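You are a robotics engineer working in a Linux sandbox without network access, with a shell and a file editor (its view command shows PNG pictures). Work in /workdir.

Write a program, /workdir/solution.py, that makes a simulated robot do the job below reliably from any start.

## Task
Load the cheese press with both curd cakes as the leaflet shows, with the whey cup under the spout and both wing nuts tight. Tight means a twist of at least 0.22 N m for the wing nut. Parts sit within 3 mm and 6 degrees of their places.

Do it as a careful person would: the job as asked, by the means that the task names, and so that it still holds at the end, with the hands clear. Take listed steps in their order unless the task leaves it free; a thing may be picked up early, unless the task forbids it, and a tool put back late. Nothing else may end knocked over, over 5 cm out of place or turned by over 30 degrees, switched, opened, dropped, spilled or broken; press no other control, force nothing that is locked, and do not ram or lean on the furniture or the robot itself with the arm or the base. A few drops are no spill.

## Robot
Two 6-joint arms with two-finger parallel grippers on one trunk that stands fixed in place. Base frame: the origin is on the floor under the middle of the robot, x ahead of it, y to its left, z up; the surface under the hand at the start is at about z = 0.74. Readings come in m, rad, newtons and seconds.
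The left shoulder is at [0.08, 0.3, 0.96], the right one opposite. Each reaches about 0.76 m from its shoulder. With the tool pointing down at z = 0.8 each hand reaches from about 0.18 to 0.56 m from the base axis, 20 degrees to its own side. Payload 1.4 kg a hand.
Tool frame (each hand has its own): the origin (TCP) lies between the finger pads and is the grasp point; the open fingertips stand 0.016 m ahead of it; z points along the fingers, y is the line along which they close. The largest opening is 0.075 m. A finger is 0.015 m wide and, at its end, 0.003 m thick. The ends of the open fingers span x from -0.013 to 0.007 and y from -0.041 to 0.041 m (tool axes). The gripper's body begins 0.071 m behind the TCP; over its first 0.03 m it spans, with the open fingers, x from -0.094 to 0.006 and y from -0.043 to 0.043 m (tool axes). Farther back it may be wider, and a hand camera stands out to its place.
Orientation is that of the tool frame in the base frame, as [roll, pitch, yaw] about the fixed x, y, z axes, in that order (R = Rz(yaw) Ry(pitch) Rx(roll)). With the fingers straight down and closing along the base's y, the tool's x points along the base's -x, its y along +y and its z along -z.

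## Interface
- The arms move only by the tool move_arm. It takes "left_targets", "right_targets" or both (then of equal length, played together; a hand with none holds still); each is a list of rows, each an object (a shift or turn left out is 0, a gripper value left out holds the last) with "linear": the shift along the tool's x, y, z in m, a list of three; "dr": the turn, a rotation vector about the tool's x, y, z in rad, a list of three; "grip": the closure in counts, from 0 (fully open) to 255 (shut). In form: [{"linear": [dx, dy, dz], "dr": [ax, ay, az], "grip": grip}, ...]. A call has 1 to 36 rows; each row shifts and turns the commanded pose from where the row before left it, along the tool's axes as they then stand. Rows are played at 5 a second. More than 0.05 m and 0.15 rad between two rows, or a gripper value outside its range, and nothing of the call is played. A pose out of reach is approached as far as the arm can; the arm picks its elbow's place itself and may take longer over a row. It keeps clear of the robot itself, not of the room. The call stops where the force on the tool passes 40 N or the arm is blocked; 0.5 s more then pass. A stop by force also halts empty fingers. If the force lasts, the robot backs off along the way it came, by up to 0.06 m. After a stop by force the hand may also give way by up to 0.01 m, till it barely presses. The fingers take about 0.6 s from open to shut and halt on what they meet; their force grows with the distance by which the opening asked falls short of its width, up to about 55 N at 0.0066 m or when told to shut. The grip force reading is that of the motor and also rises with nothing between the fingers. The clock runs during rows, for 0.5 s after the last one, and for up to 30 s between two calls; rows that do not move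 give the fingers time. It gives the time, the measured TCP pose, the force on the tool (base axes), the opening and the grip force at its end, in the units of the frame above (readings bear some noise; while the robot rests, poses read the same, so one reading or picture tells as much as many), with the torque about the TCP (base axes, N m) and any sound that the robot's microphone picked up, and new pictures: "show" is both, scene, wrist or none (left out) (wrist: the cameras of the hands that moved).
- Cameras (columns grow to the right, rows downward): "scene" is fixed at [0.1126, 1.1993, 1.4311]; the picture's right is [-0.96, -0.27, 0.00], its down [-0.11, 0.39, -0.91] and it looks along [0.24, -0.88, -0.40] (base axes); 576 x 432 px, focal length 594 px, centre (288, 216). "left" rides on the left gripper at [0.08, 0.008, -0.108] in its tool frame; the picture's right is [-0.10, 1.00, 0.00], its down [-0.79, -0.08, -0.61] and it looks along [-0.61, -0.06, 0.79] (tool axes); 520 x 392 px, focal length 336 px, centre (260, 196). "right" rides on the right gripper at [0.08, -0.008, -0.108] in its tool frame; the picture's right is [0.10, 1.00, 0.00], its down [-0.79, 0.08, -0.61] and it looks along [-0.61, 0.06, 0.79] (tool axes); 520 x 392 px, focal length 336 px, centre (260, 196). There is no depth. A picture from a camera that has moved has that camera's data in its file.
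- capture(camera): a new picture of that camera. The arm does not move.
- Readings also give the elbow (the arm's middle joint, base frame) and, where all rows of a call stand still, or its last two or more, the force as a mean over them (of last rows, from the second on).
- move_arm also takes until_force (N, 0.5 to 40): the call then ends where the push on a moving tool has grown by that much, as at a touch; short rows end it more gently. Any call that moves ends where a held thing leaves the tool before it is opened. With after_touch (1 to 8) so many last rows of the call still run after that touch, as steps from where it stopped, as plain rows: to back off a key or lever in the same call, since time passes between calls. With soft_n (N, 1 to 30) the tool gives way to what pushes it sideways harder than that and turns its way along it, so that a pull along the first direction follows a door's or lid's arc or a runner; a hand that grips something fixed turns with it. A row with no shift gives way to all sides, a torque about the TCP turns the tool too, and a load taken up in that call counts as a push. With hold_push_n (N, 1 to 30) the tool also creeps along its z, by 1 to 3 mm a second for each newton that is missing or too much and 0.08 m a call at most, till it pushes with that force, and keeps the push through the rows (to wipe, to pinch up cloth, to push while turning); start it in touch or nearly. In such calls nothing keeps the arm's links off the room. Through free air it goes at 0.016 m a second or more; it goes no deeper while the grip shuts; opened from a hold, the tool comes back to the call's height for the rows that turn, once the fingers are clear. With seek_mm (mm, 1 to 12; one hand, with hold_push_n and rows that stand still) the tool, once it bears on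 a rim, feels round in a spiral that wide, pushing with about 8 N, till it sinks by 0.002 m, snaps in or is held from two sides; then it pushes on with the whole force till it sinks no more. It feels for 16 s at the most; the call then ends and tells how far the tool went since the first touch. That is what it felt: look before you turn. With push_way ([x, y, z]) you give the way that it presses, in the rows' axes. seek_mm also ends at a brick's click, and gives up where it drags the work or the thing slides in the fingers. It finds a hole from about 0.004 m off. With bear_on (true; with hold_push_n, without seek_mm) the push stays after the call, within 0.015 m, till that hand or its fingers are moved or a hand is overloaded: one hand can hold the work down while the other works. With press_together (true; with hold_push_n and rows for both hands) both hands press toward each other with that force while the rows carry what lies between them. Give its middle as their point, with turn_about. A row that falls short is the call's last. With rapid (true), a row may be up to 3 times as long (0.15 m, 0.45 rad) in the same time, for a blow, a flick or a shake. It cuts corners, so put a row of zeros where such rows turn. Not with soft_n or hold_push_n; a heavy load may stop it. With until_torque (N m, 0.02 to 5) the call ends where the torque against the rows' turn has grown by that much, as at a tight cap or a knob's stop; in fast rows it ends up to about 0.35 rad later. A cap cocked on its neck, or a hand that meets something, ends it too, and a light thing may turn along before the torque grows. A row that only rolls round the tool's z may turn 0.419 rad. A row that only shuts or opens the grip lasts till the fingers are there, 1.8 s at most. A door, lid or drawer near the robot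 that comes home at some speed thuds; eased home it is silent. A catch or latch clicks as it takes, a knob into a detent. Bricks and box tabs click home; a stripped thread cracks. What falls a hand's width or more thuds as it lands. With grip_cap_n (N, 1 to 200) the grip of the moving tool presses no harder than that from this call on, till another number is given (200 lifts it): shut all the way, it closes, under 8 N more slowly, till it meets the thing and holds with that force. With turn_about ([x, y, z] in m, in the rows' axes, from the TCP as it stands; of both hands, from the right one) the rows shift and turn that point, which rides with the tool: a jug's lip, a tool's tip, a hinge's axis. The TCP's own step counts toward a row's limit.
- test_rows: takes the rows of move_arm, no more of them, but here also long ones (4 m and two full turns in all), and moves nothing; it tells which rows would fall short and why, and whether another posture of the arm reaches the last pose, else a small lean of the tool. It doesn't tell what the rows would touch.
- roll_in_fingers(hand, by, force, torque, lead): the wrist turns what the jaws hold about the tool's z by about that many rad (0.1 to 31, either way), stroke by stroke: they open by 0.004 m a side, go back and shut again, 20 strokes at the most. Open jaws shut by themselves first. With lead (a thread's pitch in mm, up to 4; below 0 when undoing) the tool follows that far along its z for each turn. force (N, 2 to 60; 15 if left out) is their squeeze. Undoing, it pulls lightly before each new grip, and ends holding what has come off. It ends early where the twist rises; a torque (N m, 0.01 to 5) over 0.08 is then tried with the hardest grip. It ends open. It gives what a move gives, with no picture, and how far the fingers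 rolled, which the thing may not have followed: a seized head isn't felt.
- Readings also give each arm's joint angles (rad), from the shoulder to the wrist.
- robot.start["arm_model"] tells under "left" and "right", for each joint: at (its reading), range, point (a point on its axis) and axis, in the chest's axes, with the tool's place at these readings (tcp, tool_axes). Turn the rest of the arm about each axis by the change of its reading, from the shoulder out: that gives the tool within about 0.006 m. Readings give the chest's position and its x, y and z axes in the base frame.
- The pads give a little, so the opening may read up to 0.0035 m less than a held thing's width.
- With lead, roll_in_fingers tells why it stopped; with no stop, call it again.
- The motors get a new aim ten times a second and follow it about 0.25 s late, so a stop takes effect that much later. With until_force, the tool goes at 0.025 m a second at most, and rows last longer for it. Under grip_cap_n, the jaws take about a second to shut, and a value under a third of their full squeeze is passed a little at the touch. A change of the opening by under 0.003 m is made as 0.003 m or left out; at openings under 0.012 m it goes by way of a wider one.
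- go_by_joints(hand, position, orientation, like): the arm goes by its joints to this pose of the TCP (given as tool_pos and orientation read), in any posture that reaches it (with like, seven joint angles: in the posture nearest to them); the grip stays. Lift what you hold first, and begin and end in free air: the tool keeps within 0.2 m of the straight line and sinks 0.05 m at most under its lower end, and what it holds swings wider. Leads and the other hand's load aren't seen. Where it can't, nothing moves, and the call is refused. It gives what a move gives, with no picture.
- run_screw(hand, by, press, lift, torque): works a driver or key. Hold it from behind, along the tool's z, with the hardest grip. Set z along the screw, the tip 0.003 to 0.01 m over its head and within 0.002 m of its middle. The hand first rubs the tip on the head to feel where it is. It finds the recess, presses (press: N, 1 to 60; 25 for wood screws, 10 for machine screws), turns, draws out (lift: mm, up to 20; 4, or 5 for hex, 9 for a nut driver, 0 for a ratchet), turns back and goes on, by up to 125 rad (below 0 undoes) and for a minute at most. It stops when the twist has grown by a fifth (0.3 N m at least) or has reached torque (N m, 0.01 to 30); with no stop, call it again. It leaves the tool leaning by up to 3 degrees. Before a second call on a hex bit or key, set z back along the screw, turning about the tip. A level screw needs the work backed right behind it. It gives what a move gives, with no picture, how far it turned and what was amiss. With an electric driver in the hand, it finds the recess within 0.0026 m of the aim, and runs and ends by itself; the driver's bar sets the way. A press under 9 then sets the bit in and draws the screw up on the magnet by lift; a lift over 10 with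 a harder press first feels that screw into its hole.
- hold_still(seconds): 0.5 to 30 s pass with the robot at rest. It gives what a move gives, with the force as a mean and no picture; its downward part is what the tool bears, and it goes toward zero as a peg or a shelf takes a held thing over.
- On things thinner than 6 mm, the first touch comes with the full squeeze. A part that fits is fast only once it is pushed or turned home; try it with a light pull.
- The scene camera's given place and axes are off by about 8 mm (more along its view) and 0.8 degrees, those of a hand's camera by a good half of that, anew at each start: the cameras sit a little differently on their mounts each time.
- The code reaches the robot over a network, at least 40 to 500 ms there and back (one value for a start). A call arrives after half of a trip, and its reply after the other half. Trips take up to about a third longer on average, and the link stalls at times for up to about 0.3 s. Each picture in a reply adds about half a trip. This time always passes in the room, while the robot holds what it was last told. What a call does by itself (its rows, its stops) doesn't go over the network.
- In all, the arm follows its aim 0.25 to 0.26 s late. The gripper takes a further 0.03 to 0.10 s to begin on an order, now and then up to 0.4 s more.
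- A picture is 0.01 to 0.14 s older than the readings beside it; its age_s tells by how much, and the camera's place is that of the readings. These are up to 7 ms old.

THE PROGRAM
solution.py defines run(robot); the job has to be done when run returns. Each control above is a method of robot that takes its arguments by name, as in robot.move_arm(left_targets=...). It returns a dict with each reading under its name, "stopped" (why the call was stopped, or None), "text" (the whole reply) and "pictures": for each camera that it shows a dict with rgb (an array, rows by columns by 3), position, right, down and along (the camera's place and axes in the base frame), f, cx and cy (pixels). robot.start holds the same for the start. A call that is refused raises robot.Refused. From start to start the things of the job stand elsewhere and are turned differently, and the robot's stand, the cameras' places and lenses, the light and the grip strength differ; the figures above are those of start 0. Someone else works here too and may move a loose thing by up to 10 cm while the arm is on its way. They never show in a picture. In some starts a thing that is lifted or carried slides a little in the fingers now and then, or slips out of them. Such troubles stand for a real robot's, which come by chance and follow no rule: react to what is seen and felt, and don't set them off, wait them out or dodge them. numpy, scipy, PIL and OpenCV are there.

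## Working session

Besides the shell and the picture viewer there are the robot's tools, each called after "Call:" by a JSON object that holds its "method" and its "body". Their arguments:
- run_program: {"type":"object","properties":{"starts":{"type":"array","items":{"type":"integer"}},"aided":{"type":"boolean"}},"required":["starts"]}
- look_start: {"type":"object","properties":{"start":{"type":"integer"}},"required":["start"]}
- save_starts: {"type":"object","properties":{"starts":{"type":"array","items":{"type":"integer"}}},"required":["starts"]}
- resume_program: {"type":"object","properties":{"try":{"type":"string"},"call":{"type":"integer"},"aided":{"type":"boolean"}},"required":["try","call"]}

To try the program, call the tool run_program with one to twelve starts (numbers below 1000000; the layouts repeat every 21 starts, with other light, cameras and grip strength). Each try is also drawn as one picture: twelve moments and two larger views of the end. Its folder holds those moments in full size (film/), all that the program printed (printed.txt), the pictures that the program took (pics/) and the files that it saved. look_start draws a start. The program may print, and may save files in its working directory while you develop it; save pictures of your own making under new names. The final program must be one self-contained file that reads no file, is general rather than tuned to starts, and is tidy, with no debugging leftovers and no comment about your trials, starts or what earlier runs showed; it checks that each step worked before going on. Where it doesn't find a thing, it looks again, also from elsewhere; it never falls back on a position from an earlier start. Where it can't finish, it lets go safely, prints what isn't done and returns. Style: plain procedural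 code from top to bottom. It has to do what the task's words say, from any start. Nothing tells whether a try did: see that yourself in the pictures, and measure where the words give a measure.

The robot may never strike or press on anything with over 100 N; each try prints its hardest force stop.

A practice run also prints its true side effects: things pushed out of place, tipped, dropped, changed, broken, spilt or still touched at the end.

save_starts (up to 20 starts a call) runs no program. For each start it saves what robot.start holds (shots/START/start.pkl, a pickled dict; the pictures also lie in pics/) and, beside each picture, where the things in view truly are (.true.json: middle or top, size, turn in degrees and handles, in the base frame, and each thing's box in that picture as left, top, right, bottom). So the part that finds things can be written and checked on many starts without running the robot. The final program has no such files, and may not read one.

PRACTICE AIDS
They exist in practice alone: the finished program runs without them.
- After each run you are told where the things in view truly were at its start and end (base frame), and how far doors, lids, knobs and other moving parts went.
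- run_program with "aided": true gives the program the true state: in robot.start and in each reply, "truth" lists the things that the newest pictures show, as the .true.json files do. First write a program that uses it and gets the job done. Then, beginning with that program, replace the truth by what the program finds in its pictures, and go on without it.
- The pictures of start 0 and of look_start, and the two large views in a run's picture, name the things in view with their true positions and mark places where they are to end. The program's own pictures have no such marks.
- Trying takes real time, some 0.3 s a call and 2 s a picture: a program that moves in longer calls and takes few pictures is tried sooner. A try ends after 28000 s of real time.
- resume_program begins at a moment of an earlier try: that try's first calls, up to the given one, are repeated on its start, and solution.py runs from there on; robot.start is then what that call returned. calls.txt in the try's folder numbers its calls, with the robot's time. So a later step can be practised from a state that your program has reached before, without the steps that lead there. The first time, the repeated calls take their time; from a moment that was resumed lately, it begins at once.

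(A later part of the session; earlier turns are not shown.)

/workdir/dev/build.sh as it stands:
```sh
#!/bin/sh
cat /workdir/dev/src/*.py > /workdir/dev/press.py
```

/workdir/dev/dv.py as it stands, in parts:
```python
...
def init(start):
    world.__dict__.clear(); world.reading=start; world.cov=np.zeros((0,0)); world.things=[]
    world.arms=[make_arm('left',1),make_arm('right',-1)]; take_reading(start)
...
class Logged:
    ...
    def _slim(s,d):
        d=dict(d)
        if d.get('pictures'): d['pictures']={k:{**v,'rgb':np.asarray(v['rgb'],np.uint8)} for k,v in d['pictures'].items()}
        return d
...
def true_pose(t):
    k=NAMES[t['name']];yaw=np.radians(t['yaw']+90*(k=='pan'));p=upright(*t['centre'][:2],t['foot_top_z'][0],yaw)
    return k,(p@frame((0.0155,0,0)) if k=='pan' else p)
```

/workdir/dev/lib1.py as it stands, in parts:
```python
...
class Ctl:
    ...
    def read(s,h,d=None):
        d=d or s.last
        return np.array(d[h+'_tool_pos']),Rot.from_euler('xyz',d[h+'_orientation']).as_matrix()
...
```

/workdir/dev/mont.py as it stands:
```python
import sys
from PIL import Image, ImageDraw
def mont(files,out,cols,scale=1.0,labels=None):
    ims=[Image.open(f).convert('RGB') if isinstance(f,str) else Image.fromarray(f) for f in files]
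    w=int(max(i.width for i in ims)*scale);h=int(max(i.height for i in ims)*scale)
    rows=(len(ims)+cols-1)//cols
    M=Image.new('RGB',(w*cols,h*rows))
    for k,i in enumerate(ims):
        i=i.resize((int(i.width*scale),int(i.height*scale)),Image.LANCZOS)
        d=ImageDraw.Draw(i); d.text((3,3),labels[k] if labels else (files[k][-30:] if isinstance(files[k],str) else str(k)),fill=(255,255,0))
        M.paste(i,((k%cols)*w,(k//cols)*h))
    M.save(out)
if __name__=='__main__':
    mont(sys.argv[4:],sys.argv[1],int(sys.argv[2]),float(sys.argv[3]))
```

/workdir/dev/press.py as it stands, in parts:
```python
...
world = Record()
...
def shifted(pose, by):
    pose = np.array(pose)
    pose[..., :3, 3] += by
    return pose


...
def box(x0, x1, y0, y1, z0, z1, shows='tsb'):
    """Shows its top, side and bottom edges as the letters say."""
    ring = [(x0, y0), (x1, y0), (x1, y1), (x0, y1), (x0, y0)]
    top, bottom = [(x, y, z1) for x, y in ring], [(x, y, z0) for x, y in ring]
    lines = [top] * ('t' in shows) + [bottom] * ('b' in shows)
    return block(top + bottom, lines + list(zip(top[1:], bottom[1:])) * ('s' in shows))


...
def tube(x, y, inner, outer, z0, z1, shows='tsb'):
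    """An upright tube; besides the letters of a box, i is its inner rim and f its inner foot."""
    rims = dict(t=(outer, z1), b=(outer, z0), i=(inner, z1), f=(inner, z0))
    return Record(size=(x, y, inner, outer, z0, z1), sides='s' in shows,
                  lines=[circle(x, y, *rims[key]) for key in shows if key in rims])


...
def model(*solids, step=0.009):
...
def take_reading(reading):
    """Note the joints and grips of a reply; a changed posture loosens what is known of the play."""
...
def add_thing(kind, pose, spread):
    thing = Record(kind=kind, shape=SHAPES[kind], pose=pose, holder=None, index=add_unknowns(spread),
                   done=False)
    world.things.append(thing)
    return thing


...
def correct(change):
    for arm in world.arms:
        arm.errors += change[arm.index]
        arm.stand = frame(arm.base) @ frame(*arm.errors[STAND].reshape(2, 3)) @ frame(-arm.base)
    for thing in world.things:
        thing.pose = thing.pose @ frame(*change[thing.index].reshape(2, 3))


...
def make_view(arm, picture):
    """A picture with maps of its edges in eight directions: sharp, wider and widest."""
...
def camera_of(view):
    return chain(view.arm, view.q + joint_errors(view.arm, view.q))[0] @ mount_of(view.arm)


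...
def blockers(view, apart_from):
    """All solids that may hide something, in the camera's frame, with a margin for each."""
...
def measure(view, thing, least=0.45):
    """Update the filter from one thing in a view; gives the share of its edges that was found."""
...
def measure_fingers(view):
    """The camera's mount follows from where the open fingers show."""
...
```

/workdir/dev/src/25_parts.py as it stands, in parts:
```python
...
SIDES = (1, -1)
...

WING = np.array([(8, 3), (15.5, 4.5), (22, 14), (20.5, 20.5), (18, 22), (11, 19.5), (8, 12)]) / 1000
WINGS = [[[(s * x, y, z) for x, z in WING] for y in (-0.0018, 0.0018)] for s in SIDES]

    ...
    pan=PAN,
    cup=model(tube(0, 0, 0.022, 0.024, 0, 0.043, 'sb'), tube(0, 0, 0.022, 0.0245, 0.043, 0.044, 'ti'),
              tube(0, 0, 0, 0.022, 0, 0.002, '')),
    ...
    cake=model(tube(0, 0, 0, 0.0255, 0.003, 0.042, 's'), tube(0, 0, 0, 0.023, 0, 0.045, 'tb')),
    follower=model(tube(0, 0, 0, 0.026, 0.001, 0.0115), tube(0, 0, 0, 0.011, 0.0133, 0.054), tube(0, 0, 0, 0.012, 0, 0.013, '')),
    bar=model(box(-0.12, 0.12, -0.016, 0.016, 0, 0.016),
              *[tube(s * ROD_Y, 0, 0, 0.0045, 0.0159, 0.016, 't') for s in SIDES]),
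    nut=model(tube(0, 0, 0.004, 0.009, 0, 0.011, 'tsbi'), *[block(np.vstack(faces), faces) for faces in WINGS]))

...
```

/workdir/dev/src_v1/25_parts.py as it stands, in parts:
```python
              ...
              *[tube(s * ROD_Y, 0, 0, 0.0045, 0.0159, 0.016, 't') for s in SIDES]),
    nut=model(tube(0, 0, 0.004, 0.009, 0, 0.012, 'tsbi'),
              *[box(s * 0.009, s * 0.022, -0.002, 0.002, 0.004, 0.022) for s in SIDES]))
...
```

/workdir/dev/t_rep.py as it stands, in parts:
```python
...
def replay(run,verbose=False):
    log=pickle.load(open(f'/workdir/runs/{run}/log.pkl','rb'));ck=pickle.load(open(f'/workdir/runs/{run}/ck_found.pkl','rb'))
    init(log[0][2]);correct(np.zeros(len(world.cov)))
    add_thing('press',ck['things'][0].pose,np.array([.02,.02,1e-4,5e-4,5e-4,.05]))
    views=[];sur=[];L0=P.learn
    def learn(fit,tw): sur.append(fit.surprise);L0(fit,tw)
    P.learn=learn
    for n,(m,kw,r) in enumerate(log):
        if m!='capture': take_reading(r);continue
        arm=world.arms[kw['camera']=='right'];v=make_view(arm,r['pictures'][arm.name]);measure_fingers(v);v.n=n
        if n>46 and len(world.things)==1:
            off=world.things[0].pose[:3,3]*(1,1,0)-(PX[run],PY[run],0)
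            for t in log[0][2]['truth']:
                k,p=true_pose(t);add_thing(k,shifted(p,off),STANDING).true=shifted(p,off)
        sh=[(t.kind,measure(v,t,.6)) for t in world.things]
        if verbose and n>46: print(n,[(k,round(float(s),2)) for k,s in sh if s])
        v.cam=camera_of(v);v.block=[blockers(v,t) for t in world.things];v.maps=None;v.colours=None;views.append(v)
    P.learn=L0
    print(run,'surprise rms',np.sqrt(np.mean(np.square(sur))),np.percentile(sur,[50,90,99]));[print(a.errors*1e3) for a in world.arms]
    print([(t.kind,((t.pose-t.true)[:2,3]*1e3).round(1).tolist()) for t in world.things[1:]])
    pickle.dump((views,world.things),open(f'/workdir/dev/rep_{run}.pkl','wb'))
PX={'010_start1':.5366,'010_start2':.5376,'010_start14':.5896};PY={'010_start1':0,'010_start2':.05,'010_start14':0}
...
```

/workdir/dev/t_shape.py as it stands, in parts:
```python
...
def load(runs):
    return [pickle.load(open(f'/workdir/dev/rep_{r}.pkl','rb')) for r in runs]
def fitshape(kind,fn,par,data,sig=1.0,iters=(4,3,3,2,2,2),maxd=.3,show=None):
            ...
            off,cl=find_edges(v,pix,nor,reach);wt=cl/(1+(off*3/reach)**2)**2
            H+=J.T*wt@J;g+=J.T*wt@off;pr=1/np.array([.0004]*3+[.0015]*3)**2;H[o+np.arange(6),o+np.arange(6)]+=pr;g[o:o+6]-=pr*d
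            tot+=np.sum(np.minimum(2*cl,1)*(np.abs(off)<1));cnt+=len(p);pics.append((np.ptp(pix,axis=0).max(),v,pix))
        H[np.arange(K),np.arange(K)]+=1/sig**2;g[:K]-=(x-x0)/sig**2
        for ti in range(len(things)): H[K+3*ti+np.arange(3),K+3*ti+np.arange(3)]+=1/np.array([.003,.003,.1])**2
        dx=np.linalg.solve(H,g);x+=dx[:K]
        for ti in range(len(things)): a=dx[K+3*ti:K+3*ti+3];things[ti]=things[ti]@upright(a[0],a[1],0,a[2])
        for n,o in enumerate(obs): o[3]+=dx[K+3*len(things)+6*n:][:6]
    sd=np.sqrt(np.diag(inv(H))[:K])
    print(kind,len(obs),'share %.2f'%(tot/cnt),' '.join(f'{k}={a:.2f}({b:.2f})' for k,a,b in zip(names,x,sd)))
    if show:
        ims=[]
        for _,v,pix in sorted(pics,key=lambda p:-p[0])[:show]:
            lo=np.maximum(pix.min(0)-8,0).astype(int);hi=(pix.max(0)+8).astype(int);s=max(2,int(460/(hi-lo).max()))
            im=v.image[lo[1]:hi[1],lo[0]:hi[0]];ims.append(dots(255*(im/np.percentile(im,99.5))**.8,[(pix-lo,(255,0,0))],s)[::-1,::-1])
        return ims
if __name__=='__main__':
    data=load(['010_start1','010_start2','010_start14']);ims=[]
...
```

View /workdir/dev/m.png

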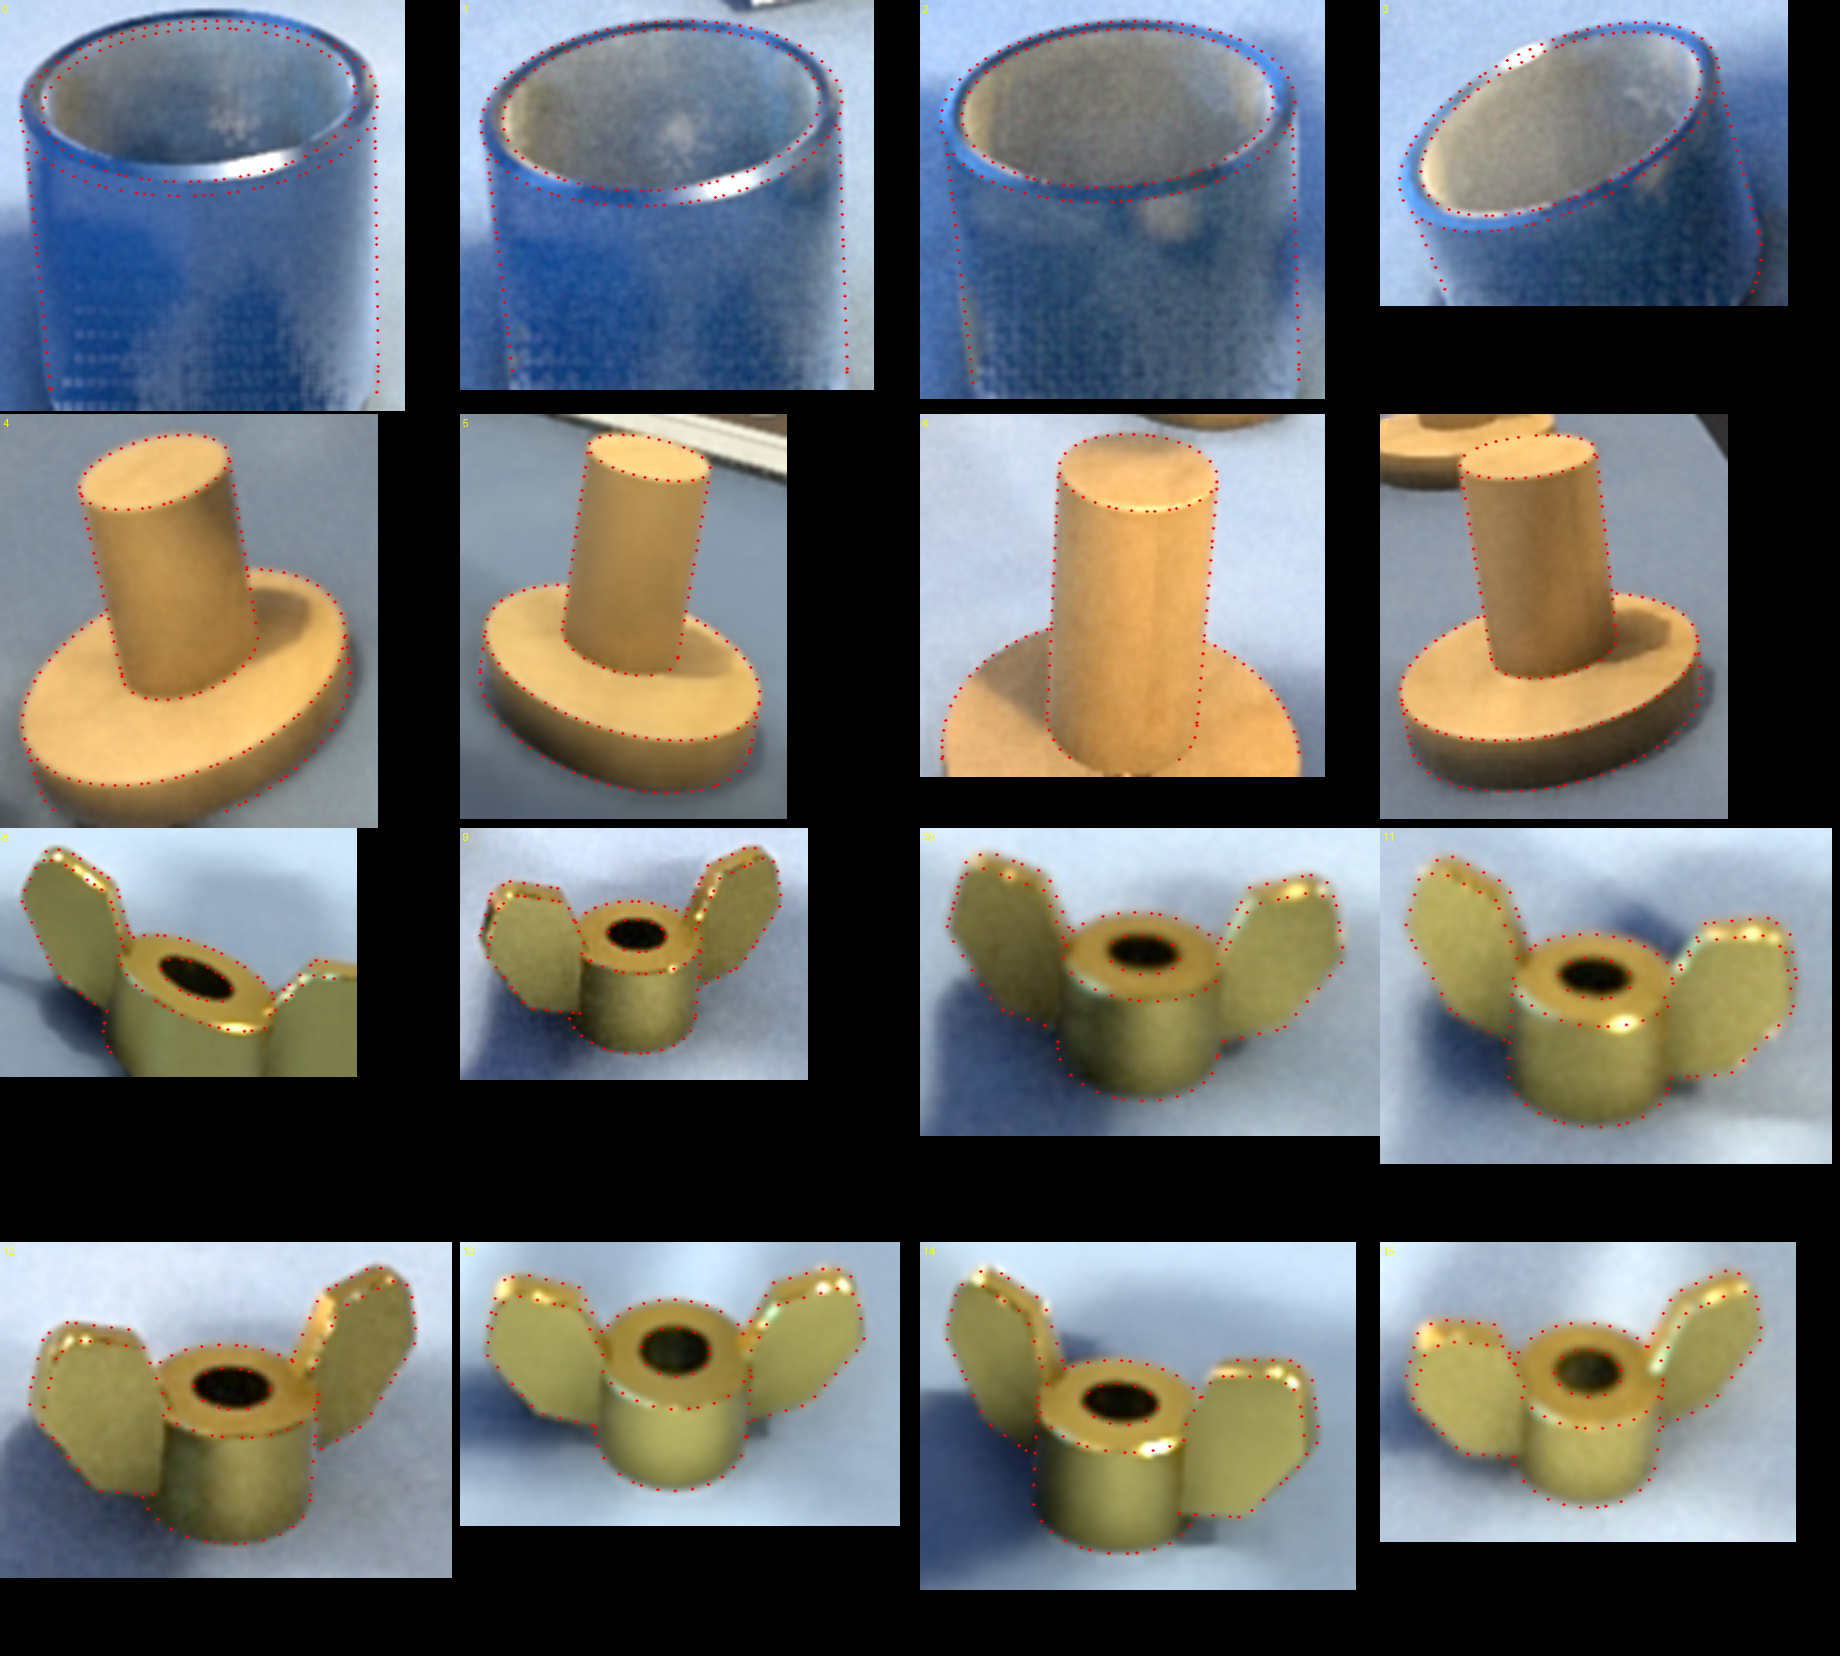

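```bash
cd /workdir; cat > dev/t_shape3.py <<'E'
from t_shape import *
data=load(['010_start1','010_start2','010_start14']);ims=[]
def pan(p): return model(
    box(-p.x, p.x, -p.y, p.y, 0, 0.002, 'b'),
    box(p.x-p.t, p.x, -p.y, p.y, 0, p.h, 't'),
    box(-p.sx, -p.x, -p.sy, p.sy, 0, p.f, 'b'),
    *[box(-p.x, p.x, s * (p.y-p.t), s * p.y, 0, p.h, 't') for s in SIDES],
    *[box(-p.x, -p.x+p.t, s * p.sy, s * p.y, 0, p.h, 't') for s in SIDES],
    *[box(-p.sx, -p.x, s * (p.sy-p.t), s * p.sy, 0, p.sh, 't') for s in SIDES],
    *[tube(0, s * p.my, p.ri, p.ro, p.f, p.rh, 'ti') for s in SIDES])
ims+=fitshape('pan',pan,dict(x=43,y=82.3,t=1.6,h=18,sx=74,sy=10.5,sh=11,f=2,my=40,ri=30.5,ro=33.4,rh=5),data,show=9,maxd=.35)
mont([cv2.resize(i,None,fx=620/i.shape[1],fy=620/i.shape[1]) for i in ims],'/workdir/dev/m.png',3)
E
cd dev; python3 t_shape3.py
```

```text
pan 13 share 0.72 x=43.32(0.10) y=82.72(0.13) t=1.61(0.06) h=17.23(0.07) sx=75.29(0.27) sy=10.43(0.07) sh=10.34(0.18) f=2.00(1.00) my=40.07(0.09) ri=31.08(0.10) ro=32.93(0.10) rh=4.02(0.09)
```

View /workdir/dev/m.png

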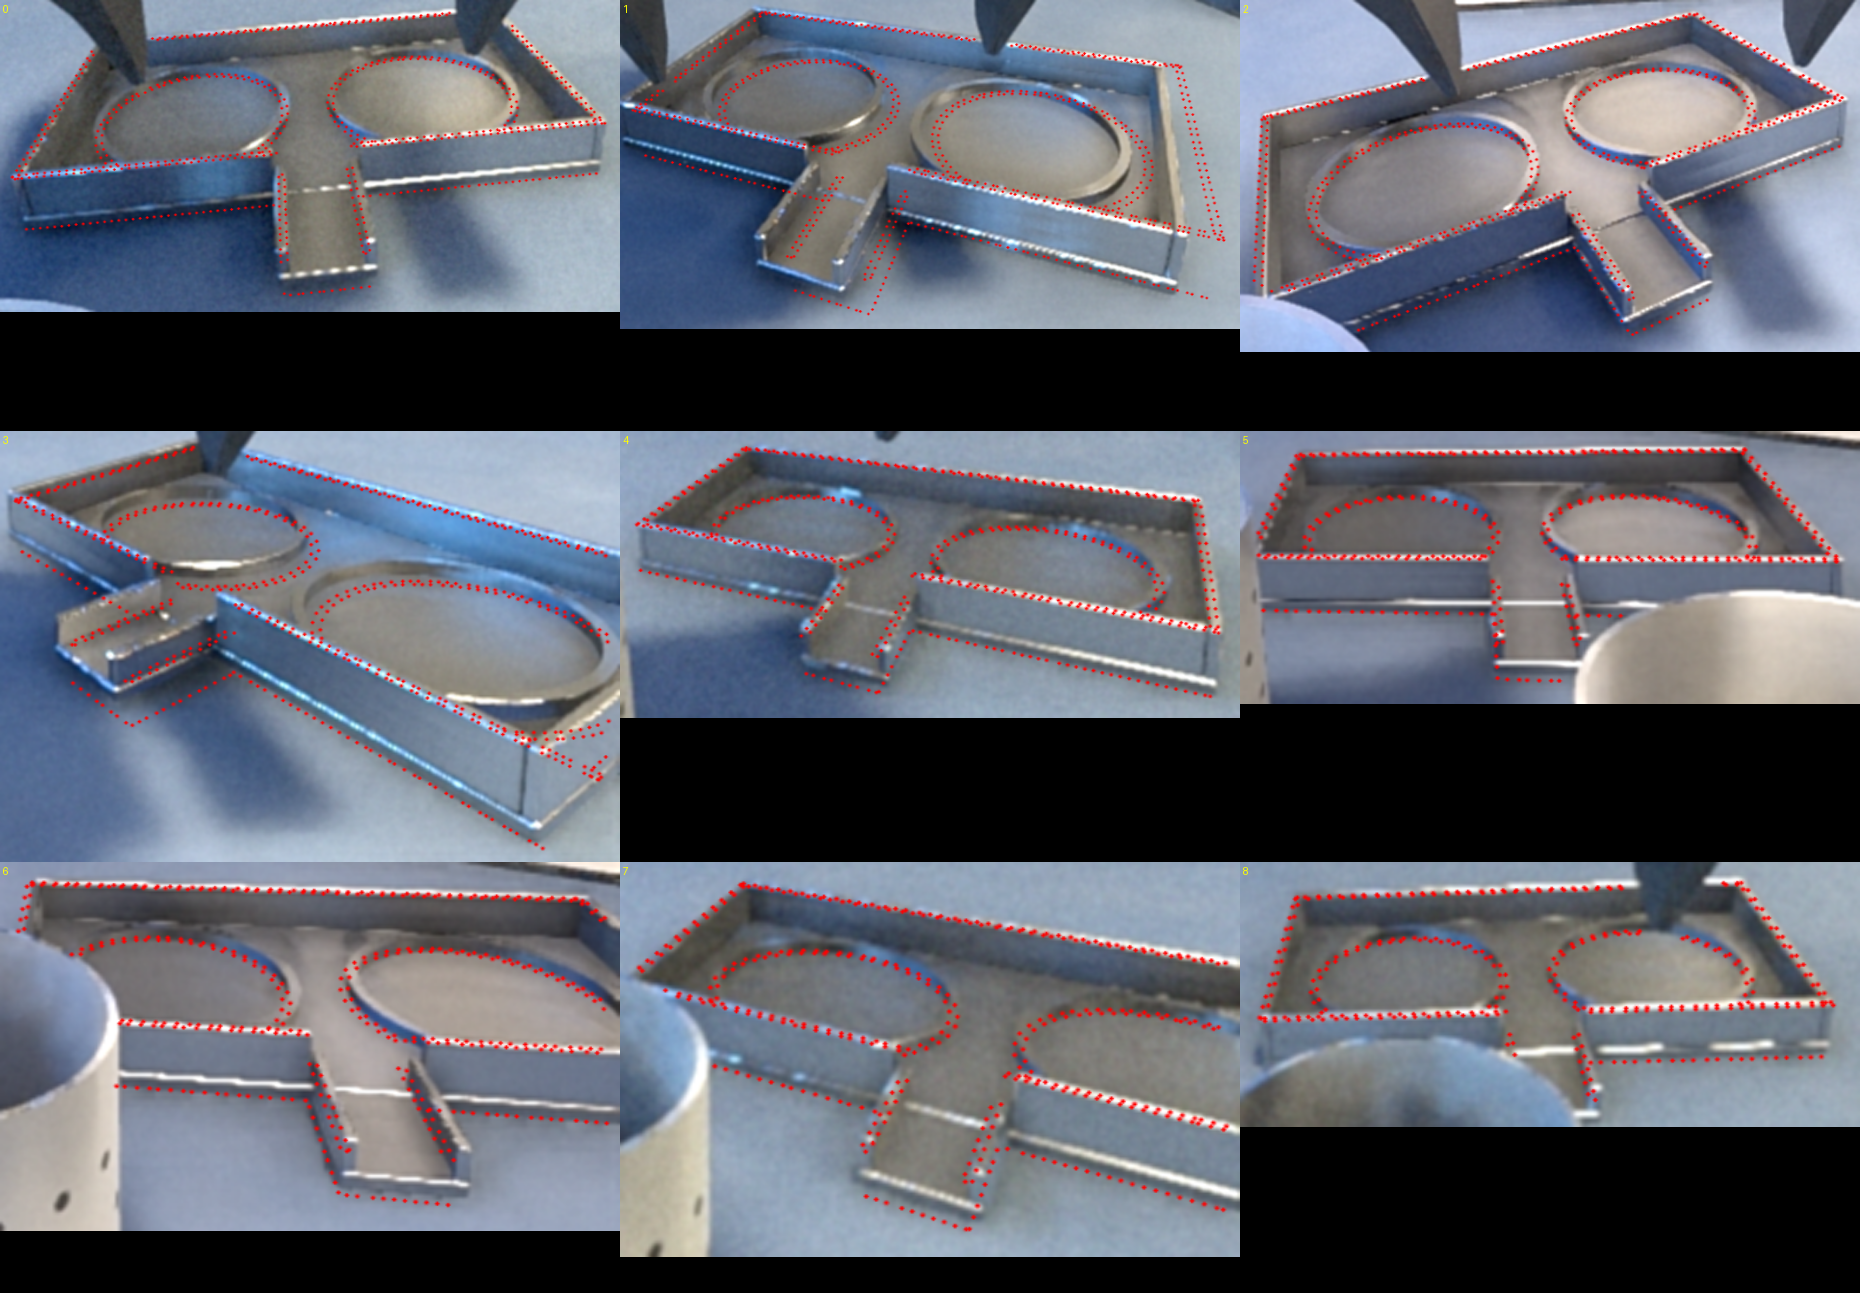

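```bash
cd /workdir; python3 - <<'E'
p='dev/src/25_parts.py';s=open(p).read()
s=s.replace("[(8, 3), (15.5, 4.5), (22, 14), (20.5, 20.5), (18, 22), (11, 19.5), (8, 12)]","[(8, 2.7), (15.9, 5.2), (22, 14.2), (20.4, 21), (18, 22), (11.3, 19.9), (8, 12)]").replace("(-0.0018, 0.0018)","(-0.0019, 0.0019)").replace("0.009, 0, 0.011, 'tsbi'","0.009, 0, 0.012, 'tsbi'")
s=s.replace("tube(0, 0, 0, 0.026, 0.001, 0.0115), tube(0, 0, 0, 0.011, 0.0133, 0.054), tube(0, 0, 0, 0.012, 0, 0.013, '')),","tube(0, 0, 0, 0.026, 0.001, 0.0118), tube(0, 0, 0, 0.011, 0.0142, 0.054),\n                   tube(0, 0, 0, 0.0105, 0, 0.014, '')),")
s=s.replace("tube(0, 0, 0.022, 0.024, 0, 0.043, 'sb'), tube(0, 0, 0.022, 0.0245, 0.043, 0.044, 'ti')","tube(0, 0, 0.0217, 0.0241, 0, 0.043, 'sb'), tube(0, 0, 0.0217, 0.0246, 0.043, 0.044, 'ti')")
open(p,'w').write(s)
E
sh dev/build.sh
cat > dev/t_rep2.py <<'E'
# anchored replay: things at truth; some kinds left out; two rounds
import sys,pickle; sys.path.insert(0,'/workdir/dev')
from dv import *
def replay(run,skip=('pan','cup')):
    log=pickle.load(open(f'/workdir/runs/{run}/log.pkl','rb'));ck=pickle.load(open(f'/workdir/runs/{run}/ck_found.pkl','rb'))
    init(log[0][2]);correct(np.zeros(len(world.cov)))
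    add_thing('press',ck['things'][0].pose,np.array([.02,.02,1e-4,5e-4,5e-4,.05]))
    for t in log[0][2]['truth']:
        k,p=true_pose(t);add_thing(k,p,np.array([.0004,.0004,1e-4,1e-4,1e-4,.005]))
    for rnd in range(2):
      views=[]
      for n,(m,kw,r) in enumerate(log):
        if m!='capture': take_reading(r);continue
        arm=world.arms[kw['camera']=='right'];v=make_view(arm,r['pictures'][arm.name]);measure_fingers(v);v.n=n
        sh=[(t.kind,measure(v,t,.7)) for t in world.things if t.kind not in skip]
        v.cam=camera_of(v);v.block=[blockers(v,t) for t in world.things];v.maps=None;v.colours=None;views.append(v)
    pickle.dump((views,world.things),open(f'/workdir/dev/rep_{run}.pkl','wb'))
if __name__=='__main__': replay(sys.argv[1])
E
export OMP_NUM_THREADS=1; ((python3 dev/t_rep2.py 010_start1; python3 dev/t_rep2.py 010_start14) & python3 dev/t_rep2.py 010_start2; wait)
cat > dev/t_shape3.py <<'E'
from t_shape import *
data=load(['010_start1','010_start2','010_start14']);ims=[]
def pan(p): return model(
    box(-p.x, p.x, -p.y, p.y, 0, p.f, 'tb'),
    box(p.x-p.t, p.x, -p.y, p.y, p.f, p.h, 't'),
    box(-p.sx, -p.x, -p.sy, p.sy, 0, p.f, 'tb'),
    *[box(-p.x, p.x, s * (p.y-p.t), s * p.y, p.f, p.h, 't') for s in SIDES],
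    *[box(-p.x, -p.x+p.t, s * p.sy, s * p.y, p.f, p.h, 't') for s in SIDES],
    *[box(-p.sx, -p.x, s * (p.sy-p.t), s * p.sy, p.f, p.sh, 't') for s in SIDES],
    *[tube(0, s * p.my, p.ri, p.ro, p.f, p.rh, 'ti') for s in SIDES])
ims+=fitshape('pan',pan,dict(x=44,y=83,t=2,h=18,sx=76,sy=11,sh=11,f=3,my=40,ri=31,ro=34,rh=7),data,show=6,maxd=.35,iters=eval(sys.argv[1]))
mont([cv2.resize(i,None,fx=930/i.shape[1],fy=930/i.shape[1]) for i in ims],'/workdir/dev/m.png',2)
E
cd dev; python3 t_shape3.py "(3,)"
```

```text
pan 13 share 0.61 x=44.06(0.10) y=83.05(0.13) t=1.84(0.07) h=17.81(0.08) sx=75.85(0.17) sy=10.96(0.06) sh=11.06(0.14) f=3.07(0.08) my=40.04(0.08) ri=31.09(0.09) ro=34.00(0.09) rh=6.99(0.09)
```

View /workdir/dev/m.png

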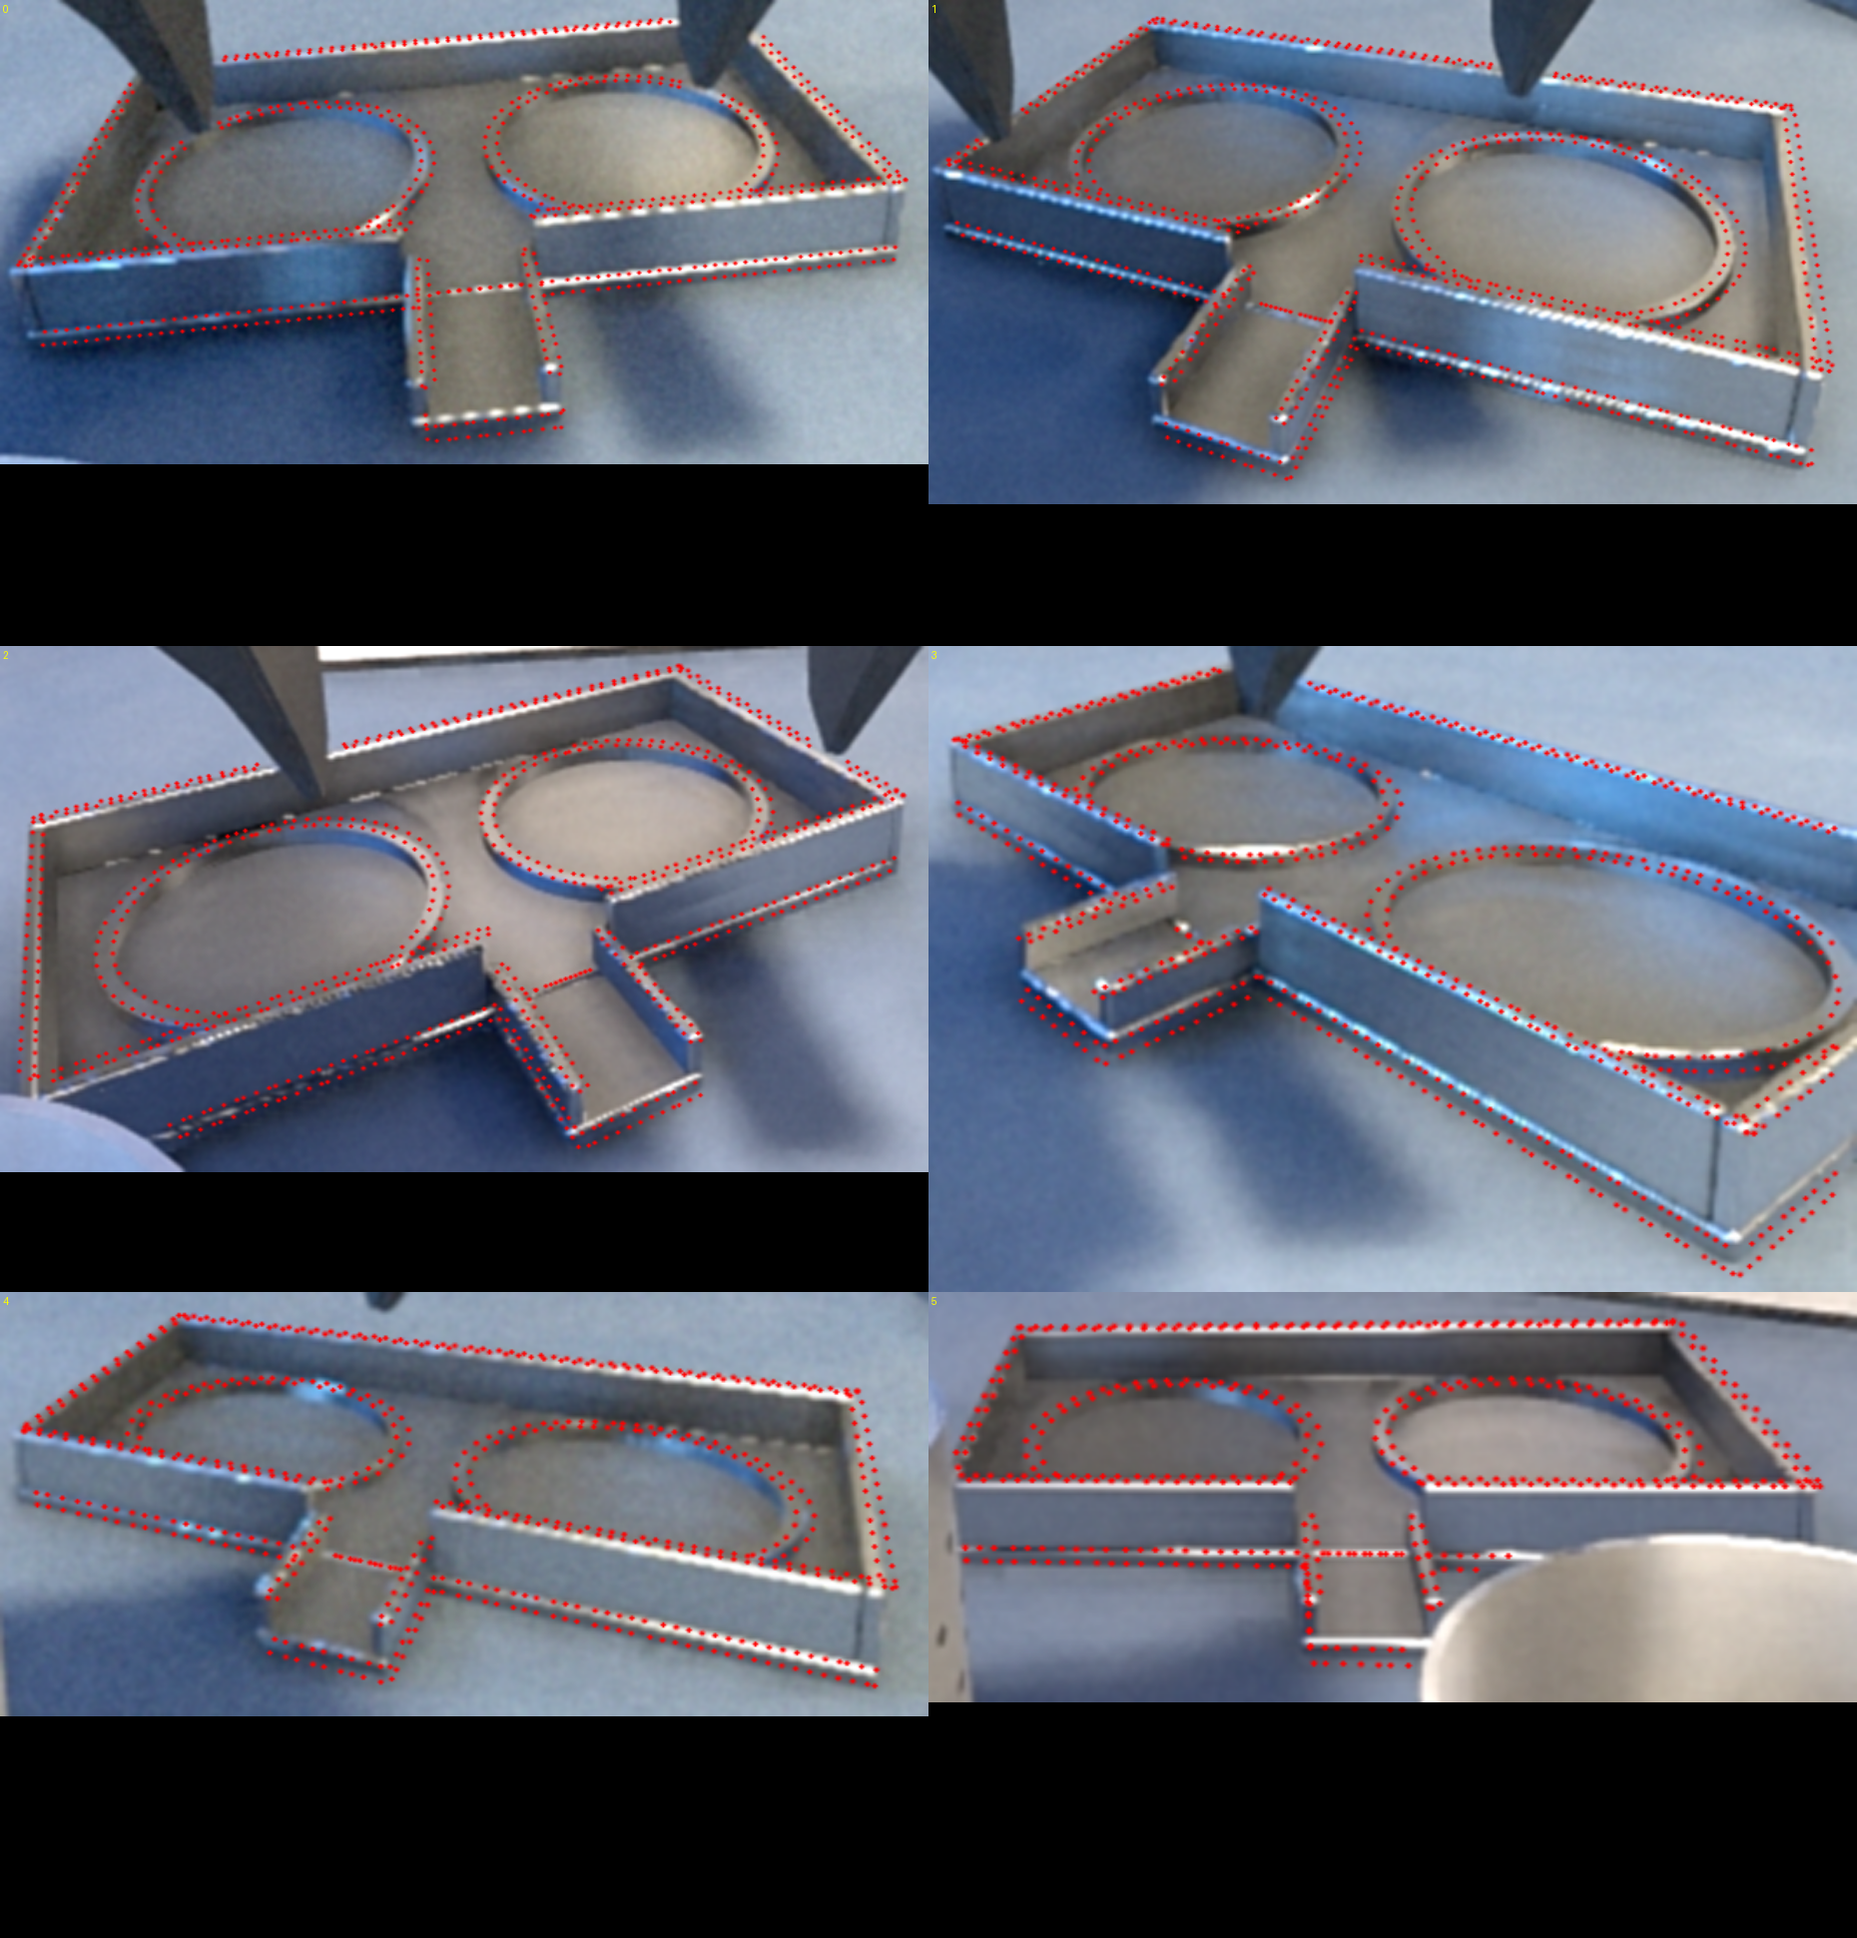

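```bash
cd /workdir; cat > dev/t_shape3.py <<'E'
from t_shape import *
data=load(['010_start1','010_start2','010_start14']);ims=[]
def pan(p): return model(
    box(-p.x, p.x, -p.y, p.y, 0, p.f, 'tb'),
    box(p.x-p.t, p.x, -p.y, p.y, p.f, p.h, 't'),
    box(-p.sx, -p.x, -p.sy, p.sy, p.s0, p.s1, 'tb'),
    *[box(-p.x, p.x, s * (p.y-p.t), s * p.y, p.f, p.h, 't') for s in SIDES],
    *[box(-p.x, -p.x+p.t, s * p.gy, s * p.y, p.f, p.h, 't') for s in SIDES],
    *[box(-p.sx, -p.x, s * (p.sy-p.t), s * p.sy, p.s1, p.sh, 't') for s in SIDES],
    *[tube(0, s * p.my, p.ri, p.ro, p.f, p.rh, 'tif') for s in SIDES])
ims+=fitshape('pan',pan,dict(x=44,y=83,t=2,h=17,sx=75,sy=11,sh=11,f=3,my=40,ri=31,ro=34,rh=6.5,s0=1.8,s1=3.8,gy=12),data,show=4,maxd=.35,iters=eval(sys.argv[1]))
mont([cv2.resize(i,None,fx=930/i.shape[1],fy=930/i.shape[1]) for i in ims],'/workdir/dev/m.png',2)
E
cd dev; python3 t_shape3.py "(5,5,4,4,3,3,3,3,2,2,2,2)"
```

```text
pan 13 share 0.81 x=43.16(0.09) y=82.76(0.12) t=1.34(0.06) h=15.67(0.06) sx=74.32(0.18) sy=11.21(0.06) sh=10.02(0.13) f=1.66(0.06) my=40.47(0.07) ri=31.89(0.08) ro=33.67(0.08) rh=5.89(0.07) s0=0.85(0.16) s1=2.04(0.12) gy=12.25(0.62)
```

View /workdir/dev/m.png

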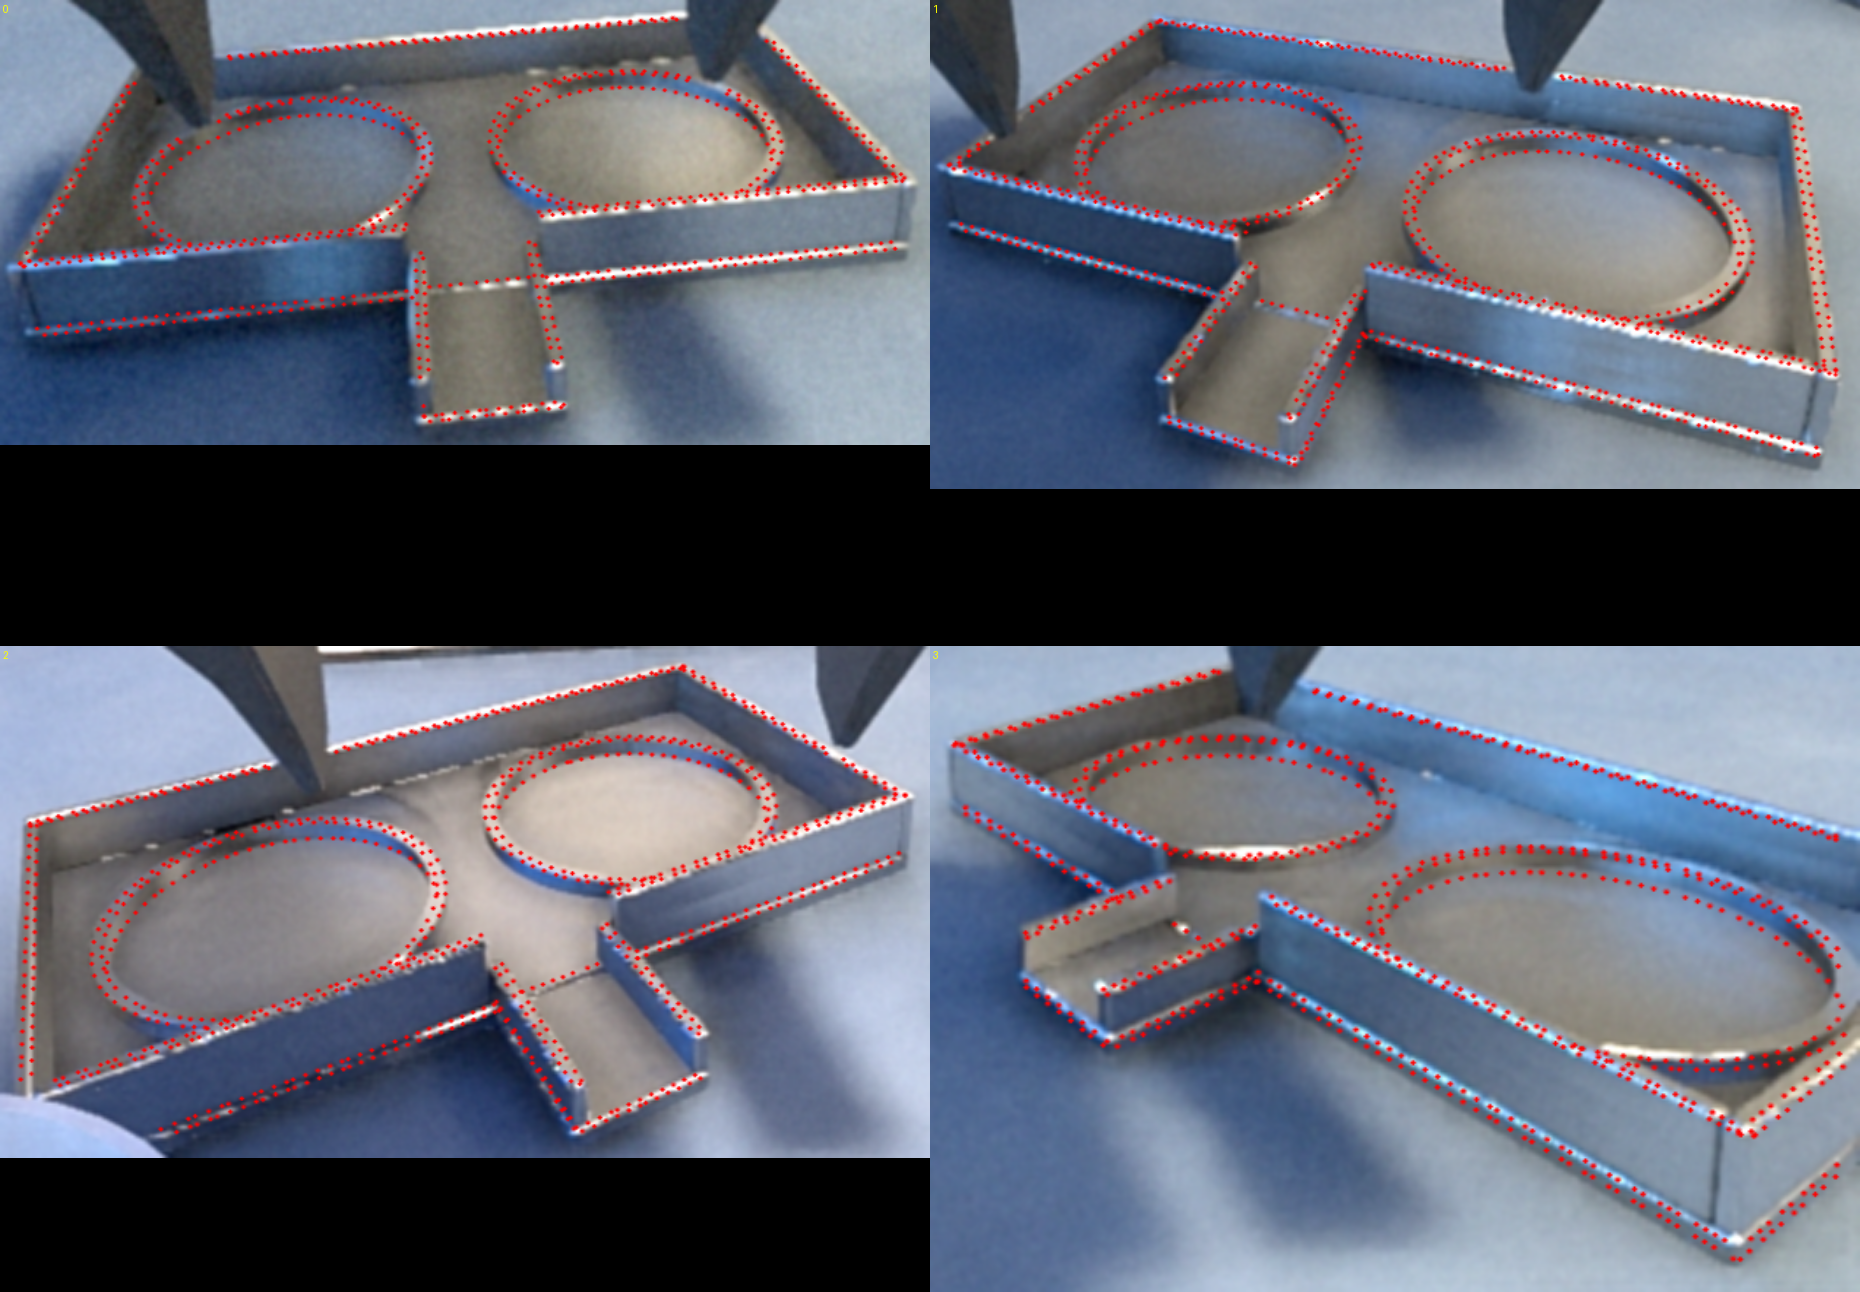

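```bash
cd /workdir; cat > dev/t_shape3.py <<'E'
from t_shape import *
data=load(['010_start1','010_start2','010_start14']);ims=[]
def pan(p): 
  h=.018
  return model(
    box(-p.x, p.x, -p.y, p.y, 0, p.f, 't'),
    box(p.x-p.t, p.x, -p.y, p.y, p.f, h, 't'),
    box(-p.sx, -p.x, -p.sy, p.sy, .002, p.f, 't'),
    *[box(-p.x, p.x, s * (p.y-p.t), s * p.y, p.f, h, 't') for s in SIDES],
    *[box(-p.x, -p.x+p.t, s * p.gy, s * p.y, p.f, h, 't') for s in SIDES],
    *[box(-p.sx, -p.x, s * (p.sy-p.t), s * p.sy, p.f, p.sh, 't') for s in SIDES],
    *[tube(0, s * .04, p.ri, p.ro, p.f, p.rh, 'tif') for s in SIDES])
for v,ths in data:
    for t in ths:
        if t.kind=='pan': t.pose=shifted(t.pose,(-.002,0,0))
ims+=fitshape('pan',pan,dict(x=43.2,y=82.8,t=1.5,sx=74.5,sy=11.2,sh=12.3,f=4,ri=31.5,ro=34,rh=8,gy=12),data,show=4,maxd=.35,iters=eval(sys.argv[1]))
mont([cv2.resize(i,None,fx=930/i.shape[1],fy=930/i.shape[1]) for i in ims],'/workdir/dev/m.png',2)
E
cd dev; sed -i "s/^    sd=np.sqrt/    print([((inv(t.pose)@p)[:2,3]*1e3).round(1) for t,p in zip([t for v,ths in data for t in ths if t.kind==kind],things)])\n    sd=np.sqrt/" t_shape.py; python3 t_shape3.py "(5,5,4,4,3,3,3,3,2,2,2,2)"
```

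```text
[array([-1.8,  0.6]), array([-0.2,  0.6]), array([-0.8,  0.9])]
pan 13 share 0.76 x=41.79(0.07) y=81.79(0.10) t=0.18(0.05) sx=73.18(0.14) sy=10.80(0.05) sh=11.44(0.13) f=3.98(0.04) ri=31.83(0.07) ro=32.87(0.07) rh=8.15(0.05) gy=12.00(1.00)
```

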